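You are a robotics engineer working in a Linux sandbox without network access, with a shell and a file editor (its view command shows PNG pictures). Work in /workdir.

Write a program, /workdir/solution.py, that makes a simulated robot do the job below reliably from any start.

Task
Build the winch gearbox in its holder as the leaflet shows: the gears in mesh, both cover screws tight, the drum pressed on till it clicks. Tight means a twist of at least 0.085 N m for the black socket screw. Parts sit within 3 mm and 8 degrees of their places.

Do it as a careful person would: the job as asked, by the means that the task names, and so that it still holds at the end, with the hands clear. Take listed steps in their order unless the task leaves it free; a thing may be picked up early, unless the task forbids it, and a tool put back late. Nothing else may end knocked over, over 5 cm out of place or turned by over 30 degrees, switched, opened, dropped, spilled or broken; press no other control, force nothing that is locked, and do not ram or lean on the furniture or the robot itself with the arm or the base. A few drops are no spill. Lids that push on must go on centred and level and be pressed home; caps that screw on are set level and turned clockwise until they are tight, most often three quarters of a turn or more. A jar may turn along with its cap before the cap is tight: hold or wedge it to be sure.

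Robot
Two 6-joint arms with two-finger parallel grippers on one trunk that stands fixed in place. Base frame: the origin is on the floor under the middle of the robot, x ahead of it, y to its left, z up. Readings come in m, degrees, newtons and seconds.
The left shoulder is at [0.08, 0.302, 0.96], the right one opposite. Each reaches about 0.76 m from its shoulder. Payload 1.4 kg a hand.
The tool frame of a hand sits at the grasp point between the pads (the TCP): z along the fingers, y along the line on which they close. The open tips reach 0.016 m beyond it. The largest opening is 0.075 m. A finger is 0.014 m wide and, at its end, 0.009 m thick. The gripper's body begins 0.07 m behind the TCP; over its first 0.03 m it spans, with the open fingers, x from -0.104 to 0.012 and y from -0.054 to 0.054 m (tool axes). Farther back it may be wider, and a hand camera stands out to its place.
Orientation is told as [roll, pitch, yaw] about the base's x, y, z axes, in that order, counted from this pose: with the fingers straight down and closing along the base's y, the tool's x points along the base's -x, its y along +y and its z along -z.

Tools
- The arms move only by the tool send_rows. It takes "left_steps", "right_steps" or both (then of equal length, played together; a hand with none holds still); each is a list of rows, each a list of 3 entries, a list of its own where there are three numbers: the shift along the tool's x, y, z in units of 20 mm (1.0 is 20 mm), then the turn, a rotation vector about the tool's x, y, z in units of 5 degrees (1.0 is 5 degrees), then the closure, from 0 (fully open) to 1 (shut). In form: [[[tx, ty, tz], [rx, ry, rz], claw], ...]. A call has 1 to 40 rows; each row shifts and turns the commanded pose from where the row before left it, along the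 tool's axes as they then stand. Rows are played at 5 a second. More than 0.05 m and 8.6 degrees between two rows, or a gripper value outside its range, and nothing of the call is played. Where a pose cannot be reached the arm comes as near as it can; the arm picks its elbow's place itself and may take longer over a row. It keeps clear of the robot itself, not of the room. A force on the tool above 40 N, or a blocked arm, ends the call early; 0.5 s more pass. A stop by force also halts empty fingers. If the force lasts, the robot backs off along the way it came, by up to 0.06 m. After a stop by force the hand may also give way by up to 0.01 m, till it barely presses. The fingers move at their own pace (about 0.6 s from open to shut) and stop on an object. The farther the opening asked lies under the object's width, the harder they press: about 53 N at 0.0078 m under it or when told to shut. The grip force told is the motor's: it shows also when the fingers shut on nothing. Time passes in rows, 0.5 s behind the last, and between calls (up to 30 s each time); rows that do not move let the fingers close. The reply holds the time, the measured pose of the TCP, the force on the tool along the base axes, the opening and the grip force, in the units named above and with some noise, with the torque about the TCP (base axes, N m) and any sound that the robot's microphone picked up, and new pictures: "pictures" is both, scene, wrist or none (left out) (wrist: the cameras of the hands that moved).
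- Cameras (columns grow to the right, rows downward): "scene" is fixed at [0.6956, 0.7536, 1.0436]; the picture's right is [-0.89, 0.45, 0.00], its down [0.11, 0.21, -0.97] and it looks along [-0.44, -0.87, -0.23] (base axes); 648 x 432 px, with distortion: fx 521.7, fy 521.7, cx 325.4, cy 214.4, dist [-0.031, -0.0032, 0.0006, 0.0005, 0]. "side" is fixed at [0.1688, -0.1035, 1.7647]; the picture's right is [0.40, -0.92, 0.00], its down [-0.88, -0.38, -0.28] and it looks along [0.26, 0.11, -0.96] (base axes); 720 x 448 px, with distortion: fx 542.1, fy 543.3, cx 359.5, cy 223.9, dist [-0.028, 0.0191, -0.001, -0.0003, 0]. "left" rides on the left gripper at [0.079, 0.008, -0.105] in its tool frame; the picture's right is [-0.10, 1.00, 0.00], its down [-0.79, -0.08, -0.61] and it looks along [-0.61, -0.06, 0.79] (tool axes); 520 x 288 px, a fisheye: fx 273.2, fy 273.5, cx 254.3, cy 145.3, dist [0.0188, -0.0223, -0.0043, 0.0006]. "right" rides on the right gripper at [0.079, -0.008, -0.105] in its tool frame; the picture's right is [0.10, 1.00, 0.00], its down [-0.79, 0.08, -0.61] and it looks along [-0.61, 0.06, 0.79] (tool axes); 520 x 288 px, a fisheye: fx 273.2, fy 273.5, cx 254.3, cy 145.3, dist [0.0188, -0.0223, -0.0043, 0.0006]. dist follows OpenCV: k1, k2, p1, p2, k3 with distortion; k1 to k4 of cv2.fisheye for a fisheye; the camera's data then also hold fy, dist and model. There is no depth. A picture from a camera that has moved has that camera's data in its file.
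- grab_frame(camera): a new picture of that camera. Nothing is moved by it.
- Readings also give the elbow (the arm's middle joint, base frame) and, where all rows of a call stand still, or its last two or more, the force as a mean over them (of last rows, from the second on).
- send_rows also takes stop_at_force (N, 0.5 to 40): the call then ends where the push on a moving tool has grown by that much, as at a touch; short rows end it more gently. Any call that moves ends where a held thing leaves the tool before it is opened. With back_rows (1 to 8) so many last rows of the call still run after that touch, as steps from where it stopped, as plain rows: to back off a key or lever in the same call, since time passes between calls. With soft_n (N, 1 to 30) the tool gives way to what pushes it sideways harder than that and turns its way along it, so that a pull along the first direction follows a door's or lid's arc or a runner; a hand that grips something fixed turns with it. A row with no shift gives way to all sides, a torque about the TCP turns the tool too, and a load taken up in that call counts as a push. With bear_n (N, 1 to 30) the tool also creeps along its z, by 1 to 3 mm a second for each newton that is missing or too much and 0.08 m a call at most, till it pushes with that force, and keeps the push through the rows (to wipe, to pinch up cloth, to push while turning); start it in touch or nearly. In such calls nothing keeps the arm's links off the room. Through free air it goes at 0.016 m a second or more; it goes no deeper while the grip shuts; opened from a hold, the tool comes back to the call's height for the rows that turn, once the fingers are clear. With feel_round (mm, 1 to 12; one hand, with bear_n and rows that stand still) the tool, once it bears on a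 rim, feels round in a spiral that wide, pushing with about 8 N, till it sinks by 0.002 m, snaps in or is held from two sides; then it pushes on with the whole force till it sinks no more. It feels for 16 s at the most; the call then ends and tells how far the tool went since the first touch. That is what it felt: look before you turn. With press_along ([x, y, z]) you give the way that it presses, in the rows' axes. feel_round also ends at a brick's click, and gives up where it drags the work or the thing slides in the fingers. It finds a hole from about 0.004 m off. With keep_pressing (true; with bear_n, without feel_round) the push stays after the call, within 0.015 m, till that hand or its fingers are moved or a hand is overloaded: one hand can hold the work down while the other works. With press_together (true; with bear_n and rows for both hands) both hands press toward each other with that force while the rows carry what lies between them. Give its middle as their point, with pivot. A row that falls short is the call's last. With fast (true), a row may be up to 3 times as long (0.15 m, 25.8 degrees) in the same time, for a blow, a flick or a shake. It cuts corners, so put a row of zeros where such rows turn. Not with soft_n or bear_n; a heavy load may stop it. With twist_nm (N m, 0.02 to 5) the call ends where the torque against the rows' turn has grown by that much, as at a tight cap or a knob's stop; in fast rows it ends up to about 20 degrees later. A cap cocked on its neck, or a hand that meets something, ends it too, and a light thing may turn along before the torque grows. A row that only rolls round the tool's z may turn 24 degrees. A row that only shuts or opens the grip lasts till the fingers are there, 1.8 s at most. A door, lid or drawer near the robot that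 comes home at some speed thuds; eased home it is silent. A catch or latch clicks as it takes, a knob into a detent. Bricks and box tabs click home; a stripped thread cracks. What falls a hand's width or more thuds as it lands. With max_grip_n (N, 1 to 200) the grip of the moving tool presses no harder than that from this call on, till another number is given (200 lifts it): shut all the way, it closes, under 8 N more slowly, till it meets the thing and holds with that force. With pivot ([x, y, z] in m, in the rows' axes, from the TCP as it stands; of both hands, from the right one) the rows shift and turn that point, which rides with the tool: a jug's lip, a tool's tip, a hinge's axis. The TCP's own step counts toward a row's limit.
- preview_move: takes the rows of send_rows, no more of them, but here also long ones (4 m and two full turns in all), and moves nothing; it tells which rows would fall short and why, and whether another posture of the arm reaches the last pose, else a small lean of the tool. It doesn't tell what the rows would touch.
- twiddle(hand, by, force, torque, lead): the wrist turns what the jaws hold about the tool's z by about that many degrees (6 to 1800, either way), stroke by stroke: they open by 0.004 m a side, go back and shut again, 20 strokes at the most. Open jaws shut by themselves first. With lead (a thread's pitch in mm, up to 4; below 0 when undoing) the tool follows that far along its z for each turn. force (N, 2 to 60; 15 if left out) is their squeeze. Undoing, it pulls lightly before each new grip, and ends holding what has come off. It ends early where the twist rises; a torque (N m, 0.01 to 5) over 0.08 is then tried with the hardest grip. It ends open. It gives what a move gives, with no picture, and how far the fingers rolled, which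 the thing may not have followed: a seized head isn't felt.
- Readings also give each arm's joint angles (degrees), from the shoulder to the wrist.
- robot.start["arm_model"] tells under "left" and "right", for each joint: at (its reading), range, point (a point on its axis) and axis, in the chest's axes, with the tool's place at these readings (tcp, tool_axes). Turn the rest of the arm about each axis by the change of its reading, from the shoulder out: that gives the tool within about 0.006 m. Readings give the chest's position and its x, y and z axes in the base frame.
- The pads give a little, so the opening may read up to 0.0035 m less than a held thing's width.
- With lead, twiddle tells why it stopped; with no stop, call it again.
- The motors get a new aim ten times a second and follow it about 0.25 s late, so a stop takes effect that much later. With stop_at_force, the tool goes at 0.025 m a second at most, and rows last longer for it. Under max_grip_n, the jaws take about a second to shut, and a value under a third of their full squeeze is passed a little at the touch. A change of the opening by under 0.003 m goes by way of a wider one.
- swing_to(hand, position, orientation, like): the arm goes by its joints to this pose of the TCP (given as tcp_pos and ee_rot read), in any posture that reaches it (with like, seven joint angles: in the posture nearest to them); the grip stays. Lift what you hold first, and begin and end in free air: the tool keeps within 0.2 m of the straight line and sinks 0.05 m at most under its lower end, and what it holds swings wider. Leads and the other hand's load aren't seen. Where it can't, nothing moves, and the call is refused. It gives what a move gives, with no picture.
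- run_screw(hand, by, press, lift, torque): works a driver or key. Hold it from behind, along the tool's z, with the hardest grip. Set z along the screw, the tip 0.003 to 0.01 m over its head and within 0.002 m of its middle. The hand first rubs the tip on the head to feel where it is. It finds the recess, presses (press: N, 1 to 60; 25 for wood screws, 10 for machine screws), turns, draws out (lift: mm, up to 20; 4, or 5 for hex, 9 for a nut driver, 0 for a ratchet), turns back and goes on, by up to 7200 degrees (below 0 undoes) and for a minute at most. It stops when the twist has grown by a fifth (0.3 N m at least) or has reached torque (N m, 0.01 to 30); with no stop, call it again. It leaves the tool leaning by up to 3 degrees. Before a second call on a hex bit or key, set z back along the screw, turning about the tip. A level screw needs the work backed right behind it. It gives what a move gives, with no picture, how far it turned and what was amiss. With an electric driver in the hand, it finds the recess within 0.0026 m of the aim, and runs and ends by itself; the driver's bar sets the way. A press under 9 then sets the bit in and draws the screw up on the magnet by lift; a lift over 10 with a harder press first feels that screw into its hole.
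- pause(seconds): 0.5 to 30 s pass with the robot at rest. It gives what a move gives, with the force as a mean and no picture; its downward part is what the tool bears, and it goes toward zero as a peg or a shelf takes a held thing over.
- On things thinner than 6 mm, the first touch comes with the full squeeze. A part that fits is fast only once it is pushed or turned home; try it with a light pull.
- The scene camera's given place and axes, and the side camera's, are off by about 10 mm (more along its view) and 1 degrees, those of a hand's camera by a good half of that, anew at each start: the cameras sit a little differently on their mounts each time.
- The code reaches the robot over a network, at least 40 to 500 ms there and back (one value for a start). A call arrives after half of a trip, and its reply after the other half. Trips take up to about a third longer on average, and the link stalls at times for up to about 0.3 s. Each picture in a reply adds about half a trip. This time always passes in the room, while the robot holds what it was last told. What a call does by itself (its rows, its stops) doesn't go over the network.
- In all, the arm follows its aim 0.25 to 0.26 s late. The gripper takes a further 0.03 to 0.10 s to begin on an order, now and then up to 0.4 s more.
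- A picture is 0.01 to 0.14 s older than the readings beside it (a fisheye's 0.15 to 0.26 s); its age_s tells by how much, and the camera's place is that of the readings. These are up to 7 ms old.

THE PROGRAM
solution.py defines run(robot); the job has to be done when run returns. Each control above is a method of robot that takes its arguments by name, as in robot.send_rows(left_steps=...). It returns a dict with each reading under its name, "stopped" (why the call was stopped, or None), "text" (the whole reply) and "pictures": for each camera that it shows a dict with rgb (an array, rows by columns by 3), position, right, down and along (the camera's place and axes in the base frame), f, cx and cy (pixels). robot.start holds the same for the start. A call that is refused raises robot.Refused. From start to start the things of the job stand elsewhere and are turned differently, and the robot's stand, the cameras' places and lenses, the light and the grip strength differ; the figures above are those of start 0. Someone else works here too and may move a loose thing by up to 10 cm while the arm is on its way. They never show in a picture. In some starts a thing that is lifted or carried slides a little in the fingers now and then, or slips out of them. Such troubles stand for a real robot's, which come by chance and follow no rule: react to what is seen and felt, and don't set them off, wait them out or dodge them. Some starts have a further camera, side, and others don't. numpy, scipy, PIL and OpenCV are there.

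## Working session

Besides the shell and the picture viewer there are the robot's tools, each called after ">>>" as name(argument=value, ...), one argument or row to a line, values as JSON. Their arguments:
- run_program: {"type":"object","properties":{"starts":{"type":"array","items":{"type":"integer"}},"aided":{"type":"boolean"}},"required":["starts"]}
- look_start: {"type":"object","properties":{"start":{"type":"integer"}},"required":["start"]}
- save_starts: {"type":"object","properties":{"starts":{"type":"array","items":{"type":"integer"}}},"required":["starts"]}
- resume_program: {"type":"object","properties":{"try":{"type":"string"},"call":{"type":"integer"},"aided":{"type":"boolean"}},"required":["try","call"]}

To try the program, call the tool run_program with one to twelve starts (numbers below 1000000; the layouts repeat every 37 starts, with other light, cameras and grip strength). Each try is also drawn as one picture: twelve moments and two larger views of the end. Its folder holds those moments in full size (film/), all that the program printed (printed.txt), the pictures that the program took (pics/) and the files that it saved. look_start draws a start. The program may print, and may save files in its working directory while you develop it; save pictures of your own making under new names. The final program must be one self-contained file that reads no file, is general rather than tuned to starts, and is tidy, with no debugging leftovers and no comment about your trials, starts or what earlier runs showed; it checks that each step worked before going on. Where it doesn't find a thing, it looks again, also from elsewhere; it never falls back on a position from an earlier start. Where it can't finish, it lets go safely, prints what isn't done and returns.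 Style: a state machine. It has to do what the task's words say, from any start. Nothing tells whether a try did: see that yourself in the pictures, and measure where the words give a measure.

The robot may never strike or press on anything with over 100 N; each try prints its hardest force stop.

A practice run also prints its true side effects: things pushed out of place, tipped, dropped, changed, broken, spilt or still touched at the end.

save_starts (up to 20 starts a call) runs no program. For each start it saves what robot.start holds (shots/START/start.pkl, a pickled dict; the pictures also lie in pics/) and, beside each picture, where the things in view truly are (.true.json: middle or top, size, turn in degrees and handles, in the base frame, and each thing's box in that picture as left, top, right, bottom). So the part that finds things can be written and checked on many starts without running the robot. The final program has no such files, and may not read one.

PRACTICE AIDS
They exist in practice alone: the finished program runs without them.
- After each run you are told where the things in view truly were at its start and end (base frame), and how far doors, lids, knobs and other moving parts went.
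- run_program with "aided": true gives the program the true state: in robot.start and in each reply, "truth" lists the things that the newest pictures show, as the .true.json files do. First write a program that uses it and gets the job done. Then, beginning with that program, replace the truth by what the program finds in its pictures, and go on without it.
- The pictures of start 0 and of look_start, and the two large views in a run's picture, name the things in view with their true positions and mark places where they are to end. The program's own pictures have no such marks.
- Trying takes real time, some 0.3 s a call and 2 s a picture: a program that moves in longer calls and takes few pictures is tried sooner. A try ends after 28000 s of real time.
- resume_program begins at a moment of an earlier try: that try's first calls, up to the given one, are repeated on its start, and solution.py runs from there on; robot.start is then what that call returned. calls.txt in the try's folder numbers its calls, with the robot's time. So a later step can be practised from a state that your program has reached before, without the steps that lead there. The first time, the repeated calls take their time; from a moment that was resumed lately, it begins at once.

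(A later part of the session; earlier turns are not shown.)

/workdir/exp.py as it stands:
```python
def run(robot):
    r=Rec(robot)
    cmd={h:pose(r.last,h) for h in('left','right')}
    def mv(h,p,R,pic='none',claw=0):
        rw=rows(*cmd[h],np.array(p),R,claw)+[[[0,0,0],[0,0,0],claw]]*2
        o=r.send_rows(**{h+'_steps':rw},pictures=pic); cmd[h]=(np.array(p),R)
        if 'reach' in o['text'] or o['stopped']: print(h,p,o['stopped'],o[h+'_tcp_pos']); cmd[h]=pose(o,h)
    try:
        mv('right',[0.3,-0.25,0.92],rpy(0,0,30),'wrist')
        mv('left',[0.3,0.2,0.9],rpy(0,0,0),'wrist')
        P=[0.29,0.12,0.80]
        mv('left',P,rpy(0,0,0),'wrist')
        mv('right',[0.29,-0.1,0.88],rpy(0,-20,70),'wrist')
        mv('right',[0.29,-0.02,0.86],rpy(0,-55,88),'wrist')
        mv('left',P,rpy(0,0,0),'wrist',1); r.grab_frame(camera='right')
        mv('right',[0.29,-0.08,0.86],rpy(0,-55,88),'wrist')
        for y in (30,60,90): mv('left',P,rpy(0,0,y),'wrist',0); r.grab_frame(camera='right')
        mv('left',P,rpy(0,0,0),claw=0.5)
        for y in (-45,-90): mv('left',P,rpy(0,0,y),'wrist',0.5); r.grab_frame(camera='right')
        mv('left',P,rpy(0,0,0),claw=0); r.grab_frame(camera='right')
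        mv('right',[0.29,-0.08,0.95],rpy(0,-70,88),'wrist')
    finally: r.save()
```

```bash
cd /workdir && cat src/f_bench.py
```

```text
# --------------------------------------------------------------------------
# Finding what is on the table
# --------------------------------------------------------------------------

WOOD = ('beech', 'table', 'bronze')
DARK = ('black', 'grey')
STEEL = ('grey', 'white', 'black', 'glass')
COLOURS_OF = {'bush': ('bronze',), 'short shaft': STEEL, 'long shaft': STEEL, 'spacer': DARK,
              'orange gear': ('orange',), 'pinion': ('white',), 'blue gear': ('blue',),
              'cover': ('glass',), 'screw': DARK, 'drum': ('red',)}
CELL = 2 * MM
CELLS = np.stack(np.meshgrid(*(c + (np.arange(n // 2) + 0.5) * CELL for c, n in zip(Relief.CORNER, Relief.SIZE)),
                             [0.0], indexing='ij'), -1)[:, :, 0]


def cell_of(points):
    return tuple(np.clip(((points[..., :2] - Relief.CORNER) / CELL).astype(int), 0, np.array(CELLS.shape[:2]) - 1).T)


class Thing:
    """A part of the gearbox, and where it is."""

    def __init__(self, kind, pose):
        self.kind, self.pose = kind, pose
        self.shape = SHAPES[kind]

    def solids(self):
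        return [self.pose @ solid for solid in self.shape.solids()]

    @property
    def middle(self):
        return self.pose @ at((0, 0), self.shape.height / 2)

    @property
    def lying(self):
        return self.pose.R[2, 2] < 0.7

    def bearings(self):
        """Itself, and the ways in which it could lie on its side at the same place."""
        things = [self]
        if self.kind == 'screw':
            for yaw in range(0, 360, 30):
                R = spin(yaw) @ turn([0, np.radians(75), 0])
                things.append(Thing(self.kind, Pose(self.pose.p + UP * 4.7 * MM - R[:, 2] * self.shape.height / 2, R)))
        return things

    def likeness(self, shot):
        return likeness(shot, self.solids(), COLOURS_OF[self.kind])


def likeness(shot, solids, colours):
    """How well a silhouette agrees with the pixels of these colours, from 0 to 1.

    Also gives how many of its pixels are in view, and how far the colours lie off it, in pixels.
    """
    corners = shot.project(np.concatenate(solids))
    low = np.maximum(corners.min(0) - 8, 0).astype(int)
    high = np.minimum(corners.max(0) + 9, shot.hidden.shape[::-1]).astype(int)
    if (high - low < 12).any():
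        return 0.0, 0, np.zeros(2)
    crop = np.s_[low[1]:high[1], low[0]:high[0]]
    whole = shot.paint(solids)[crop]
    inside = whole & ~shot.hidden[crop]
    own = shot.coloured(colours, crop) & grown(whole, 4)
    if inside.sum() < 0.25 * whole.sum() or not (own & inside).any():
        return 0.0, inside.sum(), np.zeros(2)
    found = own | (inside & shot.coloured(STEEL, crop))
    offset = np.mean(np.nonzero(found), 1) - np.mean(np.nonzero(inside), 1)
    score = (found & inside).sum() / (found | inside).sum() * min(1, 1.6 * own[inside].mean())
    return score, inside.sum(), offset[::-1]


def agreement(shots, solids, colours):
    """The likeness in the two best of the pictures that show the solids large enough."""
    scores = [score * min(1, pixels / 60) for score, pixels, _ in (likeness(s, solids, colours) for s in shots)]
    return np.mean(sorted(scores)[-2:])


def centred(shot, thing):
    """The thing, shifted on its level till it lies on its colour in the picture."""
    for _ in range(3):
        middle = thing.middle
        way = shot.on_level(shot.project(middle) + thing.likeness(shot)[2], middle[2]) - middle
        thing = Thing(thing.kind, thing.pose.shifted(way))
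    return thing


def shaft_fit(shot, pose, doubt):
    """A shaft's pose in the block, the share of its edges found, and that of a long one's upper end."""
    pose, share = align(shot, above(SHAPES['short shaft'], BLOCK_TOP - HOLE_FLOOR + 2 * MM), pose,
                        freedom((0.7, 0.7, 0), (doubt, doubt, 0)), 1.5)
    upper = above(SHAPES['long shaft'], SHAPES['short shaft'].height + 3 * MM)
    return pose, share, align(shot, upper, pose, freedom((0.3, 0.3, 0)))[1]


def top_view(shots, colours, z, farthest=0.5):
    """For each of CELLS, the share of the views that show these colours at that height; -1 if none."""
    votes, total = np.zeros((2,) + CELLS.shape[:2], np.float32)
    for shot in shots:
        way = CELLS + (UP * z - shot.pose.p)
        near = (norm(way) < farthest) & (way @ shot.pose.R[:, 2] > 0.5 * norm(way))
        uv = shot.project(way[near] + shot.pose.p)
        seen = shot.shows(uv)
        near[near] = seen
        u, v = np.rint(uv[seen]).astype(int).T
        weight = norm(way[near]) ** -3
        votes[near] += weight * shot.coloured(colours)[v, u]
        total[near] += weight
    return np.where(total > 0, votes / (total + 1e-9), -1)


def find_slab(view, half):
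    """The level frame of the rectangle that stands out best in a top view, and how well."""
    reach = int((norm(half) + 0.012) / CELL)
    spots = np.dstack(np.meshgrid(*[np.arange(-reach, reach + 1) * CELL] * 2, indexing='ij'))
    best = Pose([0, 0, TABLE]), 0.0
    for yaw in range(-90, 90, 3):
        beyond = (abs(spots @ spin(yaw)[:2, :2]) - half).max(2)
        inside, around = beyond < 0, (beyond > 0) & (beyond < 0.01)
        merit = cv2.filter2D(np.maximum(view, 0), -1, np.float32(inside / inside.sum() - around / around.sum()))
        if merit.max() > best[1]:
            best = Pose(at(CELLS[np.unravel_index(merit.argmax(), merit.shape)], TABLE), spin(yaw)), merit.max()
    return best


def nearest_views(shots, points):
    """The two pictures that show the points best."""
    rated = [(shot.shows(shot.project(points)).mean(), norm(shot.pose.p - points.mean(0)), shot) for shot in shots]
    return [shot for share, _, shot in sorted(rated, key=lambda r: r[1] / (r[0] ** 2 + 1e-6))[:2] if share > 0.5]


def fit_slab(shots, outline, pose, turns=(0, 180)):
    """The best fit of an outline near a rough pose, which may be the wrong way round."""
    fits = []
    for yaw in turns:
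        fit, shares = Pose(pose.p, spin(yaw) @ pose.R), [0.0]
        for k, shot in enumerate(nearest_views(shots, pose @ outline(UP)[0])):
            fit, share = align(shot, outline, fit, freedom((0, 0, 2), (3, 3, 0)), 0 if k else 2.5)
            shares.append(share)
        fits.append((fit, np.mean(shares[1:] or shares)))
    return max(fits, key=lambda fit: fit[1])


def find_case(shots):
    pose, merit = find_slab(top_view(shots, ('purple',), TABLE + FLOOR, 0.35), CASE_HALF)
    if merit < 0.3:
        return None
    pose, share = fit_slab(shots, case_outline, pose)
    filled = max(likeness(shot, [pose @ solid for solid in CASE_SOLIDS], ('purple',))[0] for shot in shots)
    return pose if share > 0.5 and filled > 0.8 else None


def covers(pose, half, point):
    return (abs((pose.inv() @ point)[:2]) < half).all()


class Bench:
    """The table as far as it is known: the case, the parts, and all that is in the way."""

    def __init__(self):
        self.case = self.block = self.rest = None
        self.loose, self.fitted = [], []
        self.ground = np.zeros(CELLS.shape[:2], np.uint8)
        self.mat = self.bare = np.zeros(CELLS.shape[:2], bool)

    def fixtures(self):
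        stem = box((5 * MM, 5 * MM), 0, 80 * MM, (0, KEY_HOLE))
        groups = ((self.case, CASE_SOLIDS + [HOLDER]), (self.block, [BLOCK, stem, KEY_HANDLE]), (self.rest, REST_BARS))
        return [pose @ solid for pose, solids in groups if pose for solid in solids]

    def relief(self, without=()):
        things = [thing for thing in self.loose + self.fitted if thing not in without]
        return Relief(self.ground, self.fixtures() + [solid for thing in things for solid in thing.solids()])

    def of_kind(self, kind):
        return [thing for thing in self.loose if thing.kind == kind]

    def at_place(self, place):
        """The fitted parts on the axis at this place of the case."""
        axis = self.case @ at((0, place), 0)
        return [thing for thing in self.fitted if norm((thing.pose.p - axis)[:2]) < 4 * MM]

    def with_moved(self, thing, there):
        """The bench as it would be with a loose thing at another place."""
        bench = copy.copy(self)
        bench.loose = [there if other is thing else other for other in self.loose]
        return bench

    def find_again(self, shots, lost):
        """Looks for one thing in new pictures; whether it was found."""
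        others = self.loose = [thing for thing in self.loose if thing is not lost]
        found = self.sight_cover(shots) if lost.kind == 'cover' else self.sightings(shots, [lost.kind], others)
        self.loose = others + found
        return bool(found)

    def read(self, shots, wanted):
        """Takes in a round of pictures. wanted are the kinds of the parts that are not fitted yet."""
        self.read_ground(shots)
        self.read_block(shots)
        self.loose = self.sight_cover(shots) if 'cover' in wanted else []
        self.loose += self.sightings(shots, wanted)

    def read_block(self, shots):
        """The block is found by the red key that stands at one of its ends."""
        key = find_slab(top_view(shots, ('red',), TABLE + KEY_HANDLE[:, 2].mean()), KEY_HANDLE.max(0)[:2] - (0, KEY_HOLE))[0]
        guesses = [key @ Pose([0, 0, 0], spin(yaw + half)) @ Pose([0, -KEY_HOLE, 0])
                   for yaw in (-6, -3, 0, 3, 6) for half in (0, 180)]
        fits = [fit_slab(shots, block_outline, guess, (0,)) for guess in guesses + [self.block] if guess]
        pose, share = max(fits, key=lambda fit: fit[1] + agreement(shots, [fit[0] @ BLOCK], WOOD))
        if share > 0.25:
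            self.block = pose

    def shafts_in_block(self, shots):
        """A rating for each length of shaft in each hole of the block that holds one."""
        for y in BLOCK_HOLES:
            pose = Pose(self.block @ at((0, y), HOLE_FLOOR))
            fits = [shaft_fit(shot, pose, 1) for shot in nearest_views(shots, pose.p[None] + UP * 0.04)]
            if fits and np.mean([fit[1] for fit in fits]) > 0.42:
                yield 1.5, Thing('short shaft', pose)
                yield 1.5 + np.mean([fit[2] for fit in fits]), Thing('long shaft', pose)

    def sight_cover(self, shots):
        """The cover, on its rest or flat on the table."""
        found = []
        for z in (REST_TOP, 0) if self.rest else (REST_TOP,):
            pose, merit = find_slab(top_view(shots, ('glass',), TABLE + z + 4 * MM), CASE_HALF)
            if merit > 0.3:
                found.append(fit_slab(shots, SHAPES['cover'].outline, pose.shifted(UP * z)))
        if not found:
            return []
        pose = max(found, key=lambda fit: fit[1])[0]
        if pose.p[2] > TABLE + REST_TOP / 2:
            self.rest = pose.shifted(-UP * REST_TOP)
        return [Thing('cover', pose)]

    def read_ground(self, shots):
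        """Maps the mat, the bare table, and the height of the large things that stand on it.

        Dark things count as boxes; white ones, like the leaflet, rise away from the robot.
        """
        teal, wood, dark, white = (top_view(shots, colours, MAT) for colours in
                                   (('mat',), ('table', 'beech'), DARK, ('white',)))
        _, patches, stats, _ = cv2.connectedComponentsWithStats(np.uint8(grown(grown(teal > 0.5, -2), 4)))
        if len(stats) < 2:
            raise Trouble('the cutting mat is not in view')
        self.mat = grown(patches == 1 + stats[1:, cv2.CC_STAT_AREA].argmax(), -2)
        self.bare = self.mat | (wood > 0.3)
        near, right = np.percentile(CELLS[self.bare][:, :2], 0.3, axis=0)
        other = (teal >= 0) & (teal + wood < 0.12) & (CELLS[..., 0] > near + 0.015) & (CELLS[..., 1] > right + 0.015)
        boxes = grown(grown(other & (dark > 0.5), -9), 9)
        _, patches = cv2.connectedComponents(np.uint8(grown(grown(other & ~boxes, -7), 7)))
        slopes = (np.bincount(patches.ravel(), white.ravel() > 0.6) * CELL ** 2 > 0.003)[patches] & (patches > 0)
        depth = np.zeros(slopes.shape)
        for k in range(1, len(depth)):
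            depth[k] = np.where(slopes[k] | ((teal[k] < 0) & (depth[k - 1] > 0)), depth[k - 1] + CELL, 0)
        heights = np.maximum(np.where(depth > 0, 1.45 * depth + 8 * MM, 0), grown(boxes, 13) * 0.08)
        self.ground = np.minimum(heights / MM, 255).astype(np.uint8)

    def floor_at(self, point):
        """The height on which a part stands at this point; None where none is to be expected."""
        for cover in self.of_kind('cover'):
            if covers(cover.pose, CASE_HALF - 2 * MM, point):
                return cover.pose.p[2] + cover.shape.height
        if covers(self.case, HOLDER.max(0)[:2], point) or (self.block and covers(self.block, BLOCK_HALF, point)):
            return None
        return TABLE

    def on_table(self, thing):
        """Whether the thing has bare table around it, or stands on the cover."""
        around = ring(thing.shape.radius + 9 * MM, 0, 24, thing.middle)[0]
        return thing.pose.p[2] > TABLE + 5 * MM or self.bare[cell_of(around)].mean() > 0.45

    def blobs(self, shots, kind):
        """Places for a thing of this kind under the blobs of its colour, each with its nearest picture."""
        shape, found = SHAPES[kind], []
        floors = {TABLE} | {cover.pose.p[2] + cover.shape.height for cover in self.of_kind('cover')}
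        for shot in shots:
            mask = grown(grown(shot.coloured(COLOURS_OF[kind]), 1), -1)
            _, _, stats, centres = cv2.connectedComponentsWithStats(np.uint8(mask))
            for z in floors:
                feet = shot.on_level(centres[1:], z + shape.height / 2) - UP * shape.height / 2
                away = norm(feet - shot.pose.p)
                size = stats[1:, cv2.CC_STAT_AREA] * (away / shot.focal[0]) ** 2
                size /= shape.radius * (1.8 * shape.radius + shape.height)
                for k in np.nonzero((away < 0.42) & (size > 0.25) & (size < 2.5))[0]:
                    thing = Thing(kind, Pose(at(feet[k], z)))
                    if self.floor_at(thing.pose.p) == z and self.on_table(thing):
                        found.append((away[k] / min(size[k], 0.7), thing, shot))
        kept = []
        for _, thing, shot in sorted(found, key=lambda blob: blob[0]):
            if sum(norm(thing.pose.p - other.pose.p) < 6 * MM for other, _ in kept) < 2:
                kept.append((thing, shot))
        return kept

    def sightings(self, shots, wanted, known=()):
        """The likeliest places of the wanted parts, apart from the known things."""
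        rated = list(self.shafts_in_block(shots)) if self.block else []
        for kind in sorted(set(wanted) - {'cover', 'short shaft', 'long shaft'}):
            for thing, shot in self.blobs(shots, kind):
                for bearing in thing.bearings():
                    guess = centred(shot, bearing)
                    if guess.likeness(shot)[0] < 0.35:
                        continue
                    colour = agreement(shots, guess.solids(), COLOURS_OF[kind])
                    edges = [align(view, guess.shape.outline, centred(view, guess).pose, freedom(shifts=(1, 1, 0)))[1]
                             for view in nearest_views(shots, guess.middle[None])]
                    if colour > 0.3 and edges:
                        rated.append((np.mean(edges) + 0.3 * colour - 0.05 * guess.lying, guess))
        found, wanted = [], list(wanted)
        for score, thing in sorted(rated, key=lambda pair: -pair[0]):
            apart = all(norm((thing.middle - other.middle)[:2]) > thing.shape.radius + other.shape.radius
                        for other in found + [other for other in known if other.kind != 'cover'])
            if score > 0.35 and apart and thing.kind in wanted:
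                wanted.remove(thing.kind)
                found.append(thing)
        return found
```

```bash
cd /workdir && cat src/g_plan.py
```

```text
# --------------------------------------------------------------------------
# How to take a part, where to put it, and the way there
# --------------------------------------------------------------------------

# A step of the leaflet: the part, its place along the case, and the heights over the table
# at which its foot enters and at which it is seated.
Step = collections.namedtuple('Step', 'kind place entry seat')
LEAFLET = [Step(kind, place, entry * MM, seat * MM) for kind, place, entry, seat in (
    ('bush', IN, 16, 8), ('bush', MID, 16, 8), ('bush', OUT, 16, 8),
    ('short shaft', IN, 21.5, 7.5), ('short shaft', MID, 21.5, 7.5), ('long shaft', OUT, 21.5, 7.5),
    ('spacer', OUT, 65.5, 21.5), ('orange gear', MID, 50.5, 21.5), ('pinion', IN, 50.5, 21.5),
    ('blue gear', OUT, 65.5, 30.5), ('cover', 0, 65.5, 42),
    ('screw', SCREW_HOLES[0], 48, 42), ('screw', SCREW_HOLES[1], 48, 42), ('drum', OUT, 65.5, 48))]

# How far over a part's foot the fingertips end, its width there, and the most that the
# fingers may lean when it is fitted.
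Grip = collections.namedtuple('Grip', 'height width lean')
GRIPS = {kind: Grip(height * MM, width * MM, lean) for kind, height, width, lean in (
    ('bush', 8.4, 17, 25), ('short shaft', 31, 6, 50), ('long shaft', 46, 6, 50), ('spacer', 2, 11, 20),
    ('orange gear', 10.5, 18, 15), ('pinion', 10.5, 11, 15), ('blue gear', 2, 48, 15),
    ('cover', 1, 54, 15), ('screw', 10.7, 10, 25), ('drum', 8, 30, 15))}
TILTS = (0, 5, -7, 10, 15, 20, 25, 30, 40, 50)
LET_GO = 7 * MM                     # how much wider than a part the fingers open to leave it


def grasp_of(thing, yaw, tilt, roll=0.0):
    """The tool's pose for gripping a thing, with the heading counted from the thing's own."""
    grip, slope = GRIPS[thing.kind], np.sin(np.radians(abs(roll)))
    point = thing.pose @ at((0, 0), grip.height)
    point[2] = max(point[2], TABLE + 1.2 * MM + (grip.width / 2 + 14 * MM) * slope)
    return tips_at(point, attitude(thing.pose.yaw + yaw, tilt, roll))


def swivel(arm, pose):
    """The tool's heading, counted from the direction in which the arm reaches out."""
    out = pose.p - arm_base(arm.hand)
    return wrap(pose.yaw - np.degrees(np.arctan2(out[1], out[0])))


def rate(arm, relief, pose, widths, rise, sight):
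    """How good a pose is by reach, room and the view of the points sight; -inf if impossible."""
    if abs(swivel(arm, pose)) > 125 or posture(arm.hand, pose)[2] < -0.025:
        return -np.inf
    spare = arm.spare(pose, rise)
    room = relief.room(pose, *widths) if spare > 3 * MM else 0
    if not room:
        return -np.inf
    view = relief.seen((pose.shifted(UP * rise / 2) @ arm.mount).p, sight)
    across = max(0, -SIDE[arm.hand] * pose.p[1])
    return (min(spare / 0.03, 1) + min(np.log(room), 1.8) + 2 * view - (swivel(arm, pose) / 110) ** 2 / 2
            - 5 * across)


class Plan:
    """Which arm takes a thing and how, and the pose in which the thing is to be left."""

    def __init__(self, arm, thing, angles, opening):
        self.arm, self.thing, self.angles, self.opening = arm, thing, angles, opening
        self.merit = self.goal = self.step = None

    def grasp(self):
        return grasp_of(self.thing, *self.angles)

    def held(self):
        return self.grasp().inv() @ self.thing.pose


def best(plans):
    return max((plan for plan in plans if plan and plan.merit > -np.inf), key=lambda plan: plan.merit, default=None)


def plan_grasp(arm, thing, relief, tilt, roll=0, askew=False):
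    """The best way for this arm to take the thing with this lean of the fingers, or None."""
    width = GRIPS[thing.kind].width
    sight = thing.pose @ ring(width / 2, max(GRIPS[thing.kind].height, 3 * MM), 8)[0]
    if thing.kind == 'cover':
        ways = [(side + skew, abs(skew)) for side in (-90, 90) for skew in (range(-25, 26, 5) if askew else (0,))]
    else:
        ways = [(yaw, 0) for yaw in range(-180, 180, 6 if askew else 12)]
    for spread in (14 * MM, 8 * MM):
        plans = []
        for yaw, skew in ways:
            across = (width + 14 * MM * np.sin(np.radians(skew))) / np.cos(np.radians(skew))
            plan = Plan(arm, thing, (yaw, tilt, roll), min(across + spread, OPENING))
            plan.merit = (rate(arm, relief, plan.grasp(), (width, plan.opening), 0.02, sight)
                          - 0.04 * (abs(tilt) + skew + 2 * abs(roll)) + 50 * spread)
            plans.append(plan)
        if best(plans):
            return best(plans)
    return None


def plan_goal(arm, kind, held, place, rise, relief, yaws):
    """The merit and the pose of the best of these turns for leaving a held part at a place."""
    width = GRIPS[kind].width
    sight = place @ ring(5 * MM, min(rise, 0.01), 8)[0]
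    goals = [Pose(place.p, spin(yaw) @ place.R) for yaw in yaws]
    goals = [goal for goal in goals if abs(swivel(arm, goal @ held.inv())) < 88] or goals
    return max(((rate(arm, relief, goal @ held.inv(), (width, width + LET_GO), rise, sight), goal) for goal in goals),
               key=lambda rated: rated[0])


def plan_fitting(arms, bench, thing, step):
    """The best way to take a thing straight to its seat, or None."""
    around = bench.relief([thing])
    within = bench.relief([thing] + bench.at_place(step.place))
    seat = bench.case @ Pose([0, step.place, step.seat])
    yaws = (0,) if thing.kind == 'cover' else range(0, 360, 12)
    plans = []
    for arm in arms:
        for tilt in (tilt for tilt in TILTS if tilt <= GRIPS[thing.kind].lean):
            plan = plan_grasp(arm, thing, around, tilt)
            if plan:
                merit, plan.goal = plan_goal(arm, thing.kind, plan.held(), seat, step.entry - step.seat + 0.015,
                                             within, yaws)
                plan.merit, plan.step = plan.merit + merit, step
                if plan.merit > -np.inf and any(p.arm is arm and p.merit > plan.merit for p in plans):
                    break
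                plans.append(plan)
    return best(plans)


def free_spots(bench, thing, relief):
    """Some places on the mat with room for the thing and the fingers, the handiest first."""
    taken = (relief.layers[1][::2, ::2] > 0) | ~bench.mat
    free = cv2.distanceTransform(np.uint8(~taken), cv2.DIST_L2, 5)[::4, ::4] * CELL
    spots = CELLS[::4, ::4] + UP * TABLE
    need = min(thing.shape.radius, CASE_HALF[0]) + 0.012
    out = np.min([norm(spots[..., :2] - arm_base(hand)[:2]) for hand in HANDS], 0)
    cost = 3 * abs(out - 0.4) + norm(spots - thing.pose.p) - 6 * np.minimum(free, need + 0.035)
    kept = []
    for spot in spots[free > need][np.argsort(cost[free > need])]:
        if len(kept) < 14 and all(norm(spot - other) > 0.03 for other in kept):
            kept.append(spot)
    return kept


def plans_aside(arms, bench, thing):
    """Ways to set a thing down on a free place of the mat."""
    relief = bench.relief([thing])
    plans = (list(filter(None, (plan_grasp(arm, thing, relief, tilt) for arm in arms for tilt in TILTS)))
             or list(filter(None, (plan_grasp(arm, thing, relief, tilt, roll, True) for arm in arms
                                   for tilt in (-20, -10, 20, 30, 40, 45, 50) for roll in (-10, -5, 0, 5, 10)))))
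    spots = free_spots(bench, thing, relief)
    for plan in sorted(plans, key=lambda plan: -plan.merit)[:3]:
        for spot in spots:
            yaws = [yaw for yaw in range(-180, 180, 15) if relief.lift(Pose(spot, spin(yaw)) @ thing.shape.skin()) <= 0]
            if yaws:
                merit, plan.goal = plan_goal(plan.arm, thing.kind, plan.held(), Pose(spot), 0.02, relief, yaws)
                if merit > -np.inf:
                    yield plan


def plan_staging(arms, bench, thing, step):
    """A way to set a thing down where it can be taken up again for its step, or None."""
    for plan in itertools.islice(plans_aside(arms, bench, thing), 8):
        there = Thing(thing.kind, plan.goal)
        if plan_fitting(arms, bench.with_moved(thing, there), there, step):
            return plan
    return None


def within_reach(arm, pose):
    """The pose, drawn toward the middle of the arm's range as far as it needs to be reached."""
    base = arm_base(arm.hand)
    middle = at(base + 0.33 * unit(unit(at(pose.p - base, 0)) + [0.5, 0, 0]), min(pose.p[2] + 0.02, TABLE + 0.14))
    for _ in range(12):
        lack = 4 * MM - arm.spare(pose)
        if lack < 0:
            break
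        pose = pose.shifted(unit(middle - pose.p) * min(lack + 2 * MM, 0.03))
    return pose


def way_over(arm, start, goal, relief, skin):
    """Poses on a level way from over start to over goal, on which the skin clears everything."""
    turns = swivel(arm, start), swivel(arm, goal)
    leans = np.array([[start.tilt, start.roll], [goal.tilt, goal.roll]])
    count = 2 + int(max(norm(goal.p - start.p) / 0.035, norm(leans[1] - leans[0]) / 6,
                        (abs(turns[1] - turns[0]) + abs(wrap(goal.yaw - turns[1] - start.yaw + turns[0]))) / 9))
    level = TABLE
    for _ in range(3):
        poses = []
        for share in np.linspace(0, 1, count):
            point = start.p + (goal.p - start.p) * share
            point[2] = max(point[2], level)
            yaw = turns[0] + (turns[1] - turns[0]) * share - swivel(arm, Pose(point))
            poses.append(within_reach(arm, Pose(point, attitude(yaw, *(leans[0] + (leans[1] - leans[0]) * share)))))
        lacks = [relief.lift(pose @ skin) + 0.012 for pose in poses]
        if max(lacks) < MM:
            break
        level = max(max(level, pose.p[2]) + lack for pose, lack in zip(poses, lacks) if lack > 0)
    return poses


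def way_up(arm, pose, level):
    """Poses from this one up to a level, as straight as the arm's reach allows."""
    poses = [pose]
    for height in np.arange(pose.p[2] + 0.015, level, 0.015):
        poses.append(within_reach(arm, Pose(at(poses[-1].p, height), pose.R)))
    return poses


def plan_turning(arms, bench, screw):
    """The arm, and the headings from and to which its upright fingers can turn a screw clockwise."""
    relief, width = bench.relief([screw]), GRIPS['screw'].width
    point = at(screw.pose.p, TABLE + POST_TOP + Cover.height + 2 * MM + HEEL[2])
    yaws, options = np.arange(-130, 131, 10), []
    for arm in arms:
        ahead = -swivel(arm, Pose(point))
        merits = np.array([rate(arm, relief, Pose(point, attitude(ahead + yaw, 0)), (width, width + 9 * MM), 0.02,
                                point[None]) for yaw in yaws])
        options += [(merits[k:k + count].mean() + 0.5 * count, arm, ahead + yaws[k + count - 1], ahead + yaws[k])
                    for count in range(4, 14) for k in range(len(yaws) - count + 1)]
    merit, *plan = max(options, key=lambda option: option[0])
    if merit == -np.inf:
        raise Trouble('there is no room to turn the screw')
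    return plan
```

```bash
cd /workdir && cat src/h_job.py; cat dev/jobdev.py ex/e18.py; cat mk.sh
```

```text
# --------------------------------------------------------------------------
# The job
# --------------------------------------------------------------------------

# Views as (x, y, z, yaw, tilt) for the left hand, mirrored for the right. The first are for
# finding the case; in the survey, x and y count from the case.
OVERVIEWS = ((0.25, 0.02, 0.92, -15, -10), (0.33, 0.06, 0.88, -15, -10), (0.36, 0.0, 0.92, -40, 0),
             (0.28, 0.12, 0.92, -10, -10))
SURVEY = ((-0.11, 0.06, 0.88, -10, -15), (0.01, 0.06, 0.87, -15, -10), (0.13, 0.11, 0.88, -15, 15),
          (0.14, 0.25, 0.88, 25, 5), (0.09, 0.32, 0.87, -60, -15), (0.0, 0.20, 0.87, 30, -15),
          (-0.10, 0.25, 0.88, 0, -15))
PARK = (0.24, 0.43, 0.95, 0, 0)

# Where to aim on further tries at a hole: millimetres ahead of and beside its middle.
AIMS = ((0, 0), (0, 0), (0, 0), (0.6, 0), (-0.6, 0), (0, 0.6), (0, -0.6), (0, 0), (1.1, 0), (-1.1, 0))
TOOTH = {'pinion': 36, 'blue gear': 12}     # degrees from one tooth to the next
TIGHT = 0.12                                # N m
MOST_TROUBLES = 6                           # in one step


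def view_of(arm, view, origin=(0.0, 0.0)):
    x, y, z, yaw, tilt = view
    side = SIDE[arm.hand]
    return within_reach(arm, Pose([origin[0] + x, origin[1] + side * y, z], attitude(side * yaw, tilt)))


class Job:
    """The state machine: each state is a method that returns the next state."""

    def __init__(self, robot):
        self.robot = robot
        self.arms = [Arm(robot, hand) for hand in HANDS]
        self.arm = self.arms[1]
        self.bench = Bench()
        self.todo = list(LEAFLET)
        self.plan = None
        self.held = None            # the pose of the part in the hand, in the tool frame
        self.target = None          # the pose in which that part is about to enter
        self.troubles = 0

    def run(self):
        state = self.orient
        while state:
            try:
                state = state()
            except (Trouble, self.robot.Refused) as trouble:
                print(f'{state.__name__}: {trouble}')
                self.troubles += 1
                state = None if state == self.finish else self.recover if self.troubles < MOST_TROUBLES else self.finish
        for step in self.todo:
            print(f'not done: the {step.kind}')

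    # ---- moving ----

    def use(self, arm):
        """Makes this the working arm, with the other one out of its way."""
        if arm is not self.arm:
            self.travel(view_of(self.arm, PARK))
            self.arm = arm

    def travel(self, goal):
        """Takes the hand up, over everything, and down to a pose."""
        arm, start = self.arm, self.arm.pose
        skin = gripper_skin(round(max(arm.width, OPENING * (1 - arm.claw)), 2))
        if self.held:
            skin = np.r_[skin, self.held @ self.plan.thing.shape.skin()]
        over = way_over(arm, start, goal, self.bench.relief(), skin)
        rise, fall = way_up(arm, start, over[0].p[2]), way_up(arm, goal, over[-1].p[2])
        reply = arm.move(*rise[1:], over[0], *over, over[-1], *fall[::-1], step=0.04)
        if reply['stopped']:
            raise Trouble(reply['stopped'])
        if norm(arm.pose.p - goal.p) > 0.015 or angle_between(arm.pose.R, goal.R) > 5:
            raise Trouble('the hand did not get to its place')

    def rise(self, height):
        self.arm.move(within_reach(self.arm, self.arm.pose.shifted(UP * height)), step=0.008)

    @property
    def part(self):
        """The pose of the part in the hand."""
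        return self.arm.pose @ self.held

    def poise(self, pose):
        """Brings the held part to a pose in free air, from above."""
        tool = pose @ self.held.inv()
        self.arm.move(tool.shifted(UP * 2 * MM), tool, step=4 * MM)
        self.arm.trim(tool, 0.35 * MM)

    def sink(self, level, force=6.0):
        """Lowers the held part till its foot is at this level or meets something; its height then."""
        for _ in range(3):
            before = self.part.p[2]
            stopped = self.arm.shift(-UP * (before - level + 3 * MM), step=1.5 * MM, stop_at_force=force)['stopped']
            self.check_grip()
            if stopped or self.part.p[2] < level + MM:
                break
        return self.part.p[2]

    def check_grip(self):
        if abs(self.arm.width + 1.5 * MM - GRIPS[self.plan.thing.kind].width) > 2.8 * MM:
            raise Trouble(f'the fingers stand {self.arm.width / MM:.0f} mm apart on the {self.plan.thing.kind}')

    def let_go(self):
        self.arm.set_opening(GRIPS[self.plan.thing.kind].width + LET_GO)
        self.held = None

    # ---- seeing ----

    def measure(self, shot, outline, pose, covariance, search=2.0):
        return align(shot, outline, pose, covariance, search)

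    def see_thing(self, shot, thing, doubt):
        """Measures a thing that stands where it's thought to be, give or take doubt millimetres."""
        if thing.kind.endswith('shaft'):
            pose, share, _ = shaft_fit(shot, thing.pose, doubt)
            there = share > 0.4
        else:
            start = thing if thing.kind == 'cover' else centred(shot, thing)
            pose, share = self.measure(shot, thing.shape.outline, start.pose,
                                       freedom((0, 0, 2 * (thing.kind == 'cover')), (doubt, doubt, 0)))
            there = share > 0.15 and Thing(thing.kind, pose).likeness(shot)[0] > 0.25
        if not there:
            raise Trouble(f'the {thing.kind} is not where it was')
        thing.pose = pose

    def see_held(self, level=None):
        """Measures how the part sits in the hand. If its foot rests on a known level, that is given."""
        shot = self.arm.look()
        pose, outline = shot.tool @ self.held, self.plan.thing.shape.outline
        axes = spin(shot.tool.yaw)
        if level is None:
            doubt = freedom((0.3, 1.5, 0.3), (0.4, 0.4, 3.2), axes)
        else:
            pose, doubt = Pose(at(pose.p, level), pose.R), freedom((0.3, 1.5, 0.3), (1.3, 0.5, 0.1), axes)
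        pose, share = self.measure(shot, outline, pose, doubt, 2.5)
        if share > 0.15:
            self.held = shot.tool.inv() @ pose
        return shot

    def see_case(self, shot):
        pose, share = self.measure(shot, case_outline, self.bench.case, freedom((0, 0, 0.5), (0.7, 0.7, 0)), 2)
        if share > 0.4:
            self.bench.case = pose

    def see_target(self, shot):
        """Measures where the held part has to enter."""
        step = self.plan.step
        self.see_case(shot)
        point = self.bench.case @ at((0, step.place), step.entry)
        for shaft in self.bench.at_place(step.place):
            if shaft.kind.endswith('shaft'):
                foot = Pose(at(point, shaft.pose.p[2]))
                pose, share = self.measure(shot, above(shaft.shape, shaft.shape.height - 0.02), foot,
                                           freedom((1.2, 1.2, 0), (0.4, 0.4, 0)))
                if share > 0.35:
                    point = at(pose @ at((0, 0), shaft.shape.height), point[2])
        self.target = Pose(point, self.bench.case.R if step.kind == 'cover' else self.plan.goal.R)

    def calibrate(self, pictures):
        """Finds the camera's place on the hand and the arm's errors; gives the located pictures."""
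        arm = self.arm
        arm.mount = camera_on_tool(pictures, arm.nominal, arm.width)
        arm.correction = Correction(arm.hand)
        shots = [arm.look(picture) for picture in pictures]
        if self.bench.case:
            arm.correction.terms[16:] += max(SQUARES, key=lambda shift: agreement(
                shots, [self.bench.case.shifted(-shift) @ solid for solid in CASE_SOLIDS], ('purple',)))
        return [arm.look(picture) for picture in pictures]

    # ---- states: finding things ----

    def orient(self):
        """Looks for the case from above."""
        self.use(self.arms[0])
        pictures = [self.robot.start['pictures'][self.arm.hand]]
        for view in OVERVIEWS:
            self.travel(view_of(self.arm, view))
            pictures.append(self.arm.snap())
            if len(pictures) > 2:
                self.bench.case = find_case(self.calibrate(pictures[::-1]))
                if self.bench.case:
                    return self.survey
        raise Trouble('the case is not in view')

    def survey(self):
        """Looks over the whole table with both hands."""
        shots = []
        for arm in sorted(self.arms, key=lambda arm: arm is not self.arm):
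            self.use(arm)
            arm.claw = 0.0
            pictures = []
            for view in SURVEY:
                self.travel(view_of(arm, view, self.bench.case.p))
                pictures.append(arm.snap())
            shots += [arm.look(picture) for picture in pictures] if self.bench.block else self.calibrate(pictures)
        if not self.bench.fitted:
            self.bench.case = find_case(shots) or self.bench.case
        self.bench.read(shots, [step.kind for step in self.todo])
        return self.choose

    def search(self):
        """Looks around the place where the thing of the plan was last."""
        lost, arm = self.plan.thing, self.arm
        arm.claw, shots = 0.0, []
        for yaw in (0, -60, 60):
            heading = yaw - swivel(arm, Pose(lost.pose.p))
            self.travel(within_reach(arm, Pose(at(lost.pose.p, TABLE + 0.14), attitude(heading, -10))))
            shots.append(arm.look())
        return self.choose if self.bench.find_again(shots, lost) else self.survey

    def choose(self):
        """Plans the next step of the leaflet, or what has to be done before it."""
        if not self.todo:
            return self.finish
        step = self.todo[0]
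        things = self.bench.of_kind(step.kind)
        if not things:
            self.plan = None
            raise Trouble(f'the {step.kind} was not found')
        riders = [thing for thing in self.bench.loose if step.kind == 'cover' and thing.pose.p[2] > things[0].pose.p[2] + MM
                  and covers(things[0].pose, CASE_HALF, thing.pose.p)]
        if riders:
            self.plan = next(plans_aside(self.arms, self.bench, riders[0]), None)
        else:
            self.plan = (best(plan_fitting(self.arms, self.bench, thing, step) for thing in things)
                         or best(plan_staging(self.arms, self.bench, thing, step) for thing in things))
        if not self.plan:
            raise Trouble(f'no way was found to take the {step.kind}')
        return self.approach

    # ---- states: handling a part ----

    def approach(self):
        """Goes over the thing, and makes sure that it is there."""
        plan, thing = self.plan, self.plan.thing
        self.use(plan.arm)
        self.arm.claw = 1 - plan.opening / OPENING
        grasp, before = plan.grasp(), thing.pose.p
        clear = self.bench.relief().lift(grasp @ gripper_skin(plan.opening)) + 0.01
        self.travel(within_reach(self.arm, grasp.shifted(UP * clear)))
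        self.see_thing(self.arm.look(), thing, 2.5)
        return self.choose if norm(thing.pose.p - before) > 6 * MM else self.grip

    def grip(self):
        plan, thing, arm = self.plan, self.plan.thing, self.arm
        grasp = plan.grasp()
        above_it = grasp.shifted(UP * np.clip(arm.pose.p[2] - grasp.p[2], 0.005, 0.02))
        if arm.move(above_it, grasp.shifted(UP * MM), step=5 * MM, stop_at_force=18)['stopped']:
            raise Trouble(f'the hand met something on the way down to the {thing.kind}')
        arm.trim(grasp, MM, 2)
        self.see_thing(arm.look(), thing, 1)
        arm.trim(plan.grasp(), 0.8 * MM, 2)
        arm.set_opening(0)
        self.check_grip()
        self.held = arm.pose.inv() @ thing.pose
        self.held.p[1] = self.held.R[1, 2] * -GRIPS[thing.kind].height
        self.see_held(thing.pose.p[2])
        self.bench.loose.remove(thing)
        return self.carry

    def carry(self):
        """Brings the part over its place."""
        step, goal = self.plan.step, self.plan.goal
        if step is None:
            self.travel(goal.shifted(UP * 0.012) @ self.held.inv())
            return self.set_down
        clear = 0.028 if step.kind in ('blue gear', 'orange gear', 'drum') else 0.012
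        self.travel(within_reach(self.arm, goal.shifted(UP * (step.entry - step.seat + clear)) @ self.held.inv()))
        self.check_grip()
        self.see_target(self.see_held())
        return self.twist_in if step.kind == 'bush' else self.thread

    def set_down(self):
        """Stands the part on the mat."""
        thing = self.plan.thing
        self.see_held()
        self.poise(self.plan.goal.shifted(UP * 3 * MM))
        if self.sink(TABLE) > TABLE + 3 * MM:
            raise Trouble(f'the {thing.kind} did not get down to the mat')
        thing.pose = Pose(at(self.part.p, TABLE), spin(self.part.yaw * (thing.kind == 'cover')))
        self.let_go()
        self.bench.loose.append(thing)
        return self.choose

    def twist_in(self):
        """Works a bush into its bore, pressing and turning it to and fro."""
        arm = self.arm
        for _ in range(5):
            self.poise(self.target.shifted(UP * 1.8 * MM))
            depth = 4.5 * MM
            arm.shift(-UP * depth, step=1.5 * MM)
            for _ in range(4):
                if self.part.p[2] < self.target.p[2] - 3.2 * MM:
                    return self.seat
                more = np.clip((12 - arm.force[2]) / 4, 0.3, 2.4) * MM
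                arm.wiggle(self.part.p, [7, 14, 7, 0, -7, -14, -7, 0], more)
                self.check_grip()
            if self.part.p[2] < self.target.p[2] - 3.2 * MM:
                return self.seat
            arm.move(self.target.shifted(UP * 5 * MM) @ self.held.inv(), step=3 * MM)
            self.see_target(self.see_held())
        raise Trouble('the bush does not go into its bore')

    def thread(self):
        """Finds the hole or the shaft with light touches, looking again after each miss."""
        step = self.plan.step
        ledges = [self.target.p[2]] + [TABLE + 50.5 * MM] * (step.kind == 'cover')
        for ledge in ledges:
            for count, (ahead, beside) in enumerate(AIMS):
                aim = spin(self.arm.pose.yaw) @ np.array([ahead, beside, 0]) * MM
                if count or ledge == ledges[0]:
                    self.poise(Pose(at(self.target.p + aim, ledge + 2.5 * MM), self.target.R))
                if self.sink(ledge - 5 * MM) < ledge - 2.8 * MM:
                    break
                self.see_held(ledge)
            else:
                raise Trouble(f'the {step.kind} does not go in')
        return self.press if step.kind == 'drum' else self.seat

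    def seat(self):
        """Lowers the part to its seat. A gear that stands on the teeth of its mate is turned a little."""
        step = self.plan.step
        seat = self.bench.case @ at((0, step.place), step.seat)
        for count in range(4):
            if self.sink(seat[2], 7.0 + 2 * count) < seat[2] + 2.5 * MM:
                break
            turned = spin(TOOTH.get(step.kind, 0) * 0.3) @ self.part.R
            self.poise(Pose(at(seat, self.part.p[2] + 2.5 * MM), turned))
        self.plan.thing.pose = Pose(at(seat, self.part.p[2]), self.target.R if step.kind == 'cover' else None)
        self.let_go()
        self.bench.fitted.append(self.plan.thing)
        return self.inspect

    def inspect(self):
        """Sees whether the part has stayed where it belongs."""
        step, thing = self.plan.step, self.plan.thing
        self.rise(0.025)
        shot = self.arm.look()
        self.see_case(shot)
        seat = self.bench.case @ Pose([0, step.place, step.seat + 4 * MM])
        pose, share = self.measure(shot, thing.shape.outline, seat, freedom((1, 1, 0.5), (0.3, 0.3, 4)), 2)
        thing.pose = Pose(at(seat.p, pose.p[2]), thing.pose.R)
        if step.kind == 'screw':
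            return self.tighten
        if pose.p[2] > TABLE + step.seat + 2.2 * MM:
            return self.take_again
        return self.done

    def take_again(self):
        """Grips a part that stands too high where it is, to seat it once more."""
        plan, arm = self.plan, self.arm
        self.troubles += 1
        if self.troubles >= MOST_TROUBLES:
            raise Trouble(f'the {plan.thing.kind} does not go down to its seat')
        grasp = grasp_of(plan.thing, arm.pose.yaw - plan.thing.pose.yaw, arm.pose.tilt)
        arm.move(grasp.shifted(UP * 4 * MM), grasp, step=4 * MM)
        arm.trim(grasp, 0.6 * MM)
        arm.set_opening(0)
        self.check_grip()
        self.held = arm.pose.inv() @ plan.thing.pose
        self.bench.fitted.remove(plan.thing)
        return self.seat

    def tighten(self):
        return self.done

    def press(self):
        return self.seat

    def done(self):
        step = self.todo.pop(0)
        self.troubles = 0
        return self.choose

    # ---- states: when something went wrong, and the end ----

    def recover(self):
        if not self.bench.case:
            return self.orient
        if self.held and self.arm.width > GRIPS[self.plan.thing.kind].width - 4.5 * MM:
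            return self.carry
        if self.plan is None:
            return self.survey
        carried, self.held = self.held and self.part, None
        self.arm.set_opening(self.plan.opening)
        if carried:
            self.plan.thing.pose = Pose(at(carried.p, TABLE))
            if self.plan.step and norm((carried.p - self.plan.goal.p)[:2]) < 6 * MM:
                self.bench.fitted.append(self.plan.thing)
                return self.inspect
        return self.search

    def finish(self):
        self.travel(view_of(self.arm, PARK))
        return None


def run(robot):
    Job(robot).run()
# ---- logging wrappers ----
def _truth(kind, p):
    c = [t for t in REC.truth or [] if all(w in t['name'] for w in kind.split())]
    t = min(c, key=lambda t: norm(np.array(t['centre']) - p)) if c else None
    return t and (t['centre'], t['tilt'], t['yaw'])
def _sounds(r): return ' | '.join(l for l in r['text'].split('\n') if not any(k in l for k in ('left_', 'right_', 'chest', 't: ', 'joints allow', 'stopped in')))
def _state(name):
    f = getattr(Job, name)
    def g(self):
        L('==', name, self.todo[0].kind if self.todo else '')
        try: nxt = f(self)
        except Trouble as e: L('!! TROUBLE', e); raise
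        if name == 'choose' and self.plan and self.todo:
            p = self.plan; L('   plan', p.thing.kind, mm(p.thing.pose.p), p.arm.hand, p.angles, mm(p.opening), 'goal', mm(p.goal.p), round((p.goal @ p.held().inv()).yaw), 'step' if p.step else 'ASIDE', p.merit)
        if name in ('survey', 'search'):
            b = self.bench; L('   case', mm(b.case.p), b.case.yaw, 'block', b.block and mm(b.block.p), *[f'{t.kind}{"~" * int(t.lying)} {np.round(t.pose.p * 1e3).astype(int)}' for t in b.loose])
        return nxt
    g.__name__ = name; setattr(Job, name, g)
for _n in 'orient survey search choose approach grip carry set_down twist_in thread seat inspect take_again tighten press recover finish'.split():
    if hasattr(Job, _n): _state(_n)
_measure = Job.measure
def _m(self, shot, outline, pose, cov, search=2.0):
    out, share = _measure(self, shot, outline, pose, cov, search); who = sys._getframe(1).f_code.co_name
    L('     ', who, mm(out.p), 'd', dm(out.minus(pose)), f'share {share:.2f}', '' if shot.located else 'UNLOCATED', _truth(self.plan.thing.kind, out.p) or '' if who != 'see_case' else '')
    if who != 'see_case':
        big = np.ptp(outline(UP)[0], axis=0).max() > .06; zoomed(shot, [(outline, out)], who, 165 if big else 70)
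    return out, share
Job.measure = _m
_send = Arm.send
def _s(self, rows, aim=None, **k):
    r = _send(self, rows, aim, **k); who = [sys._getframe(i).f_code.co_name for i in (1, 2)]
    if who[0] != 'trim':
        L('        ', who[1], who[0], len(rows), mm((self.pose @ JOB.held).p if JOB.held else self.pose.p), 'F', self.force.round(0), 'w', mm(self.width), _sounds(r)[:300])
    return r
Arm.send = _s
_trim = Arm.trim
def _t(self, pose, *a, **k):
    n = REC.n; _trim(self, pose, *a, **k); L('         trim', REC.n - n, 'miss', dm(self.pose.minus(pose)))
Arm.trim = _t
JOB = None; SKIP = ()
def dev_main(robot):
    global JOB
    JOB = Job(robot)
    if SKIP:
        f = Job.survey
        def survey(self):
            n = f(self); self.todo = [s for k, s in enumerate(LEAFLET) if k not in SKIP]; Job.survey = f; return n
        Job.survey = survey
    JOB.run()
_recover = Job.recover; _surveys = [0]
def recover(self):
    nxt = _recover(self)
    if nxt == self.survey or self.troubles > 2:
        L('## SKIP STEP'); self.arm.set_opening(.05); self.held = None; self.troubles = 0; self.todo.pop(0); _surveys[0] += 1
        return self.choose if _surveys[0] < 4 else self.finish
    return nxt
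Job.recover = recover
_search = Job.search
def search(self):
    nxt = _search(self)
    if nxt == self.survey: self.plan = None; raise Trouble('not found by search')
    return nxt
Job.search = search
def tighten(self):
    screw = self.plan.thing; arm, first, last = plan_turning(self.arms, self.bench, screw); L('turning', arm.hand, first, last)
    self.use(arm); arm.claw = 1 - .018 / OPENING
    T = lambda z, yaw: Pose(at(screw.pose.p, z * MM + HEEL[2]), attitude(yaw, 0)); mid = (first + last) / 2
    self.travel(T(806, mid)); s = arm.look(); screw.pose, _ = self.measure(s, screw.shape.outline, screw.pose, freedom((1, 1, 0), (1, 1, .3)))
    arm.move(T(794, mid), step=.004); arm.trim(T(794, mid))
    for k in range(4):
        r = REC.twiddle(hand=arm.hand, by=720, force=15, torque=.12, lead=1.0); arm.reply = r; arm.aim = arm.reading(); L('TWIDDLE', _sounds(r), r['stopped'], arm.pose.yaw, mm(arm.pose.p), arm.width)
        s = arm.look(); self.measure(s, screw.shape.outline, screw.pose.shifted(-UP * 2 * MM), freedom((1, 1, 0), (.3, .3, 2)))
        if r['stopped'] or 'tight' in r['text'] or 'twist' in r['text']: break
    arm.claw = 1 - .018 / OPENING; self.rise(.02)
    return self.done
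def press(self):
    arm = self.arm; self.sink(TABLE + self.plan.step.seat, 8)
    for k in range(10):
        r = arm.shift(-UP * .0015, step=MM, settle=2)
        if arm.force[2] > 32 or 'click' in r['text']: break
    self.see_held(); arm.shift(UP * .003); self.plan.thing.pose = self.part; self.let_go(); self.bench.fitted.append(self.plan.thing)
    self.rise(.025); s = arm.look(); self.measure(s, SHAPES['drum'].outline, self.bench.case @ Pose([0, OUT, .05]), freedom((1, 1, 0), (.3, .3, 4)))
    return self.done
Job.tighten = tighten; Job.press = press; _state('tighten'); _state('press')
#!/bin/bash
# mk.sh exp.py : dev build
cd /workdir; cat src/*.py dev/harness.py $1 > solution.py; python3 -m py_compile solution.py && echo built
```

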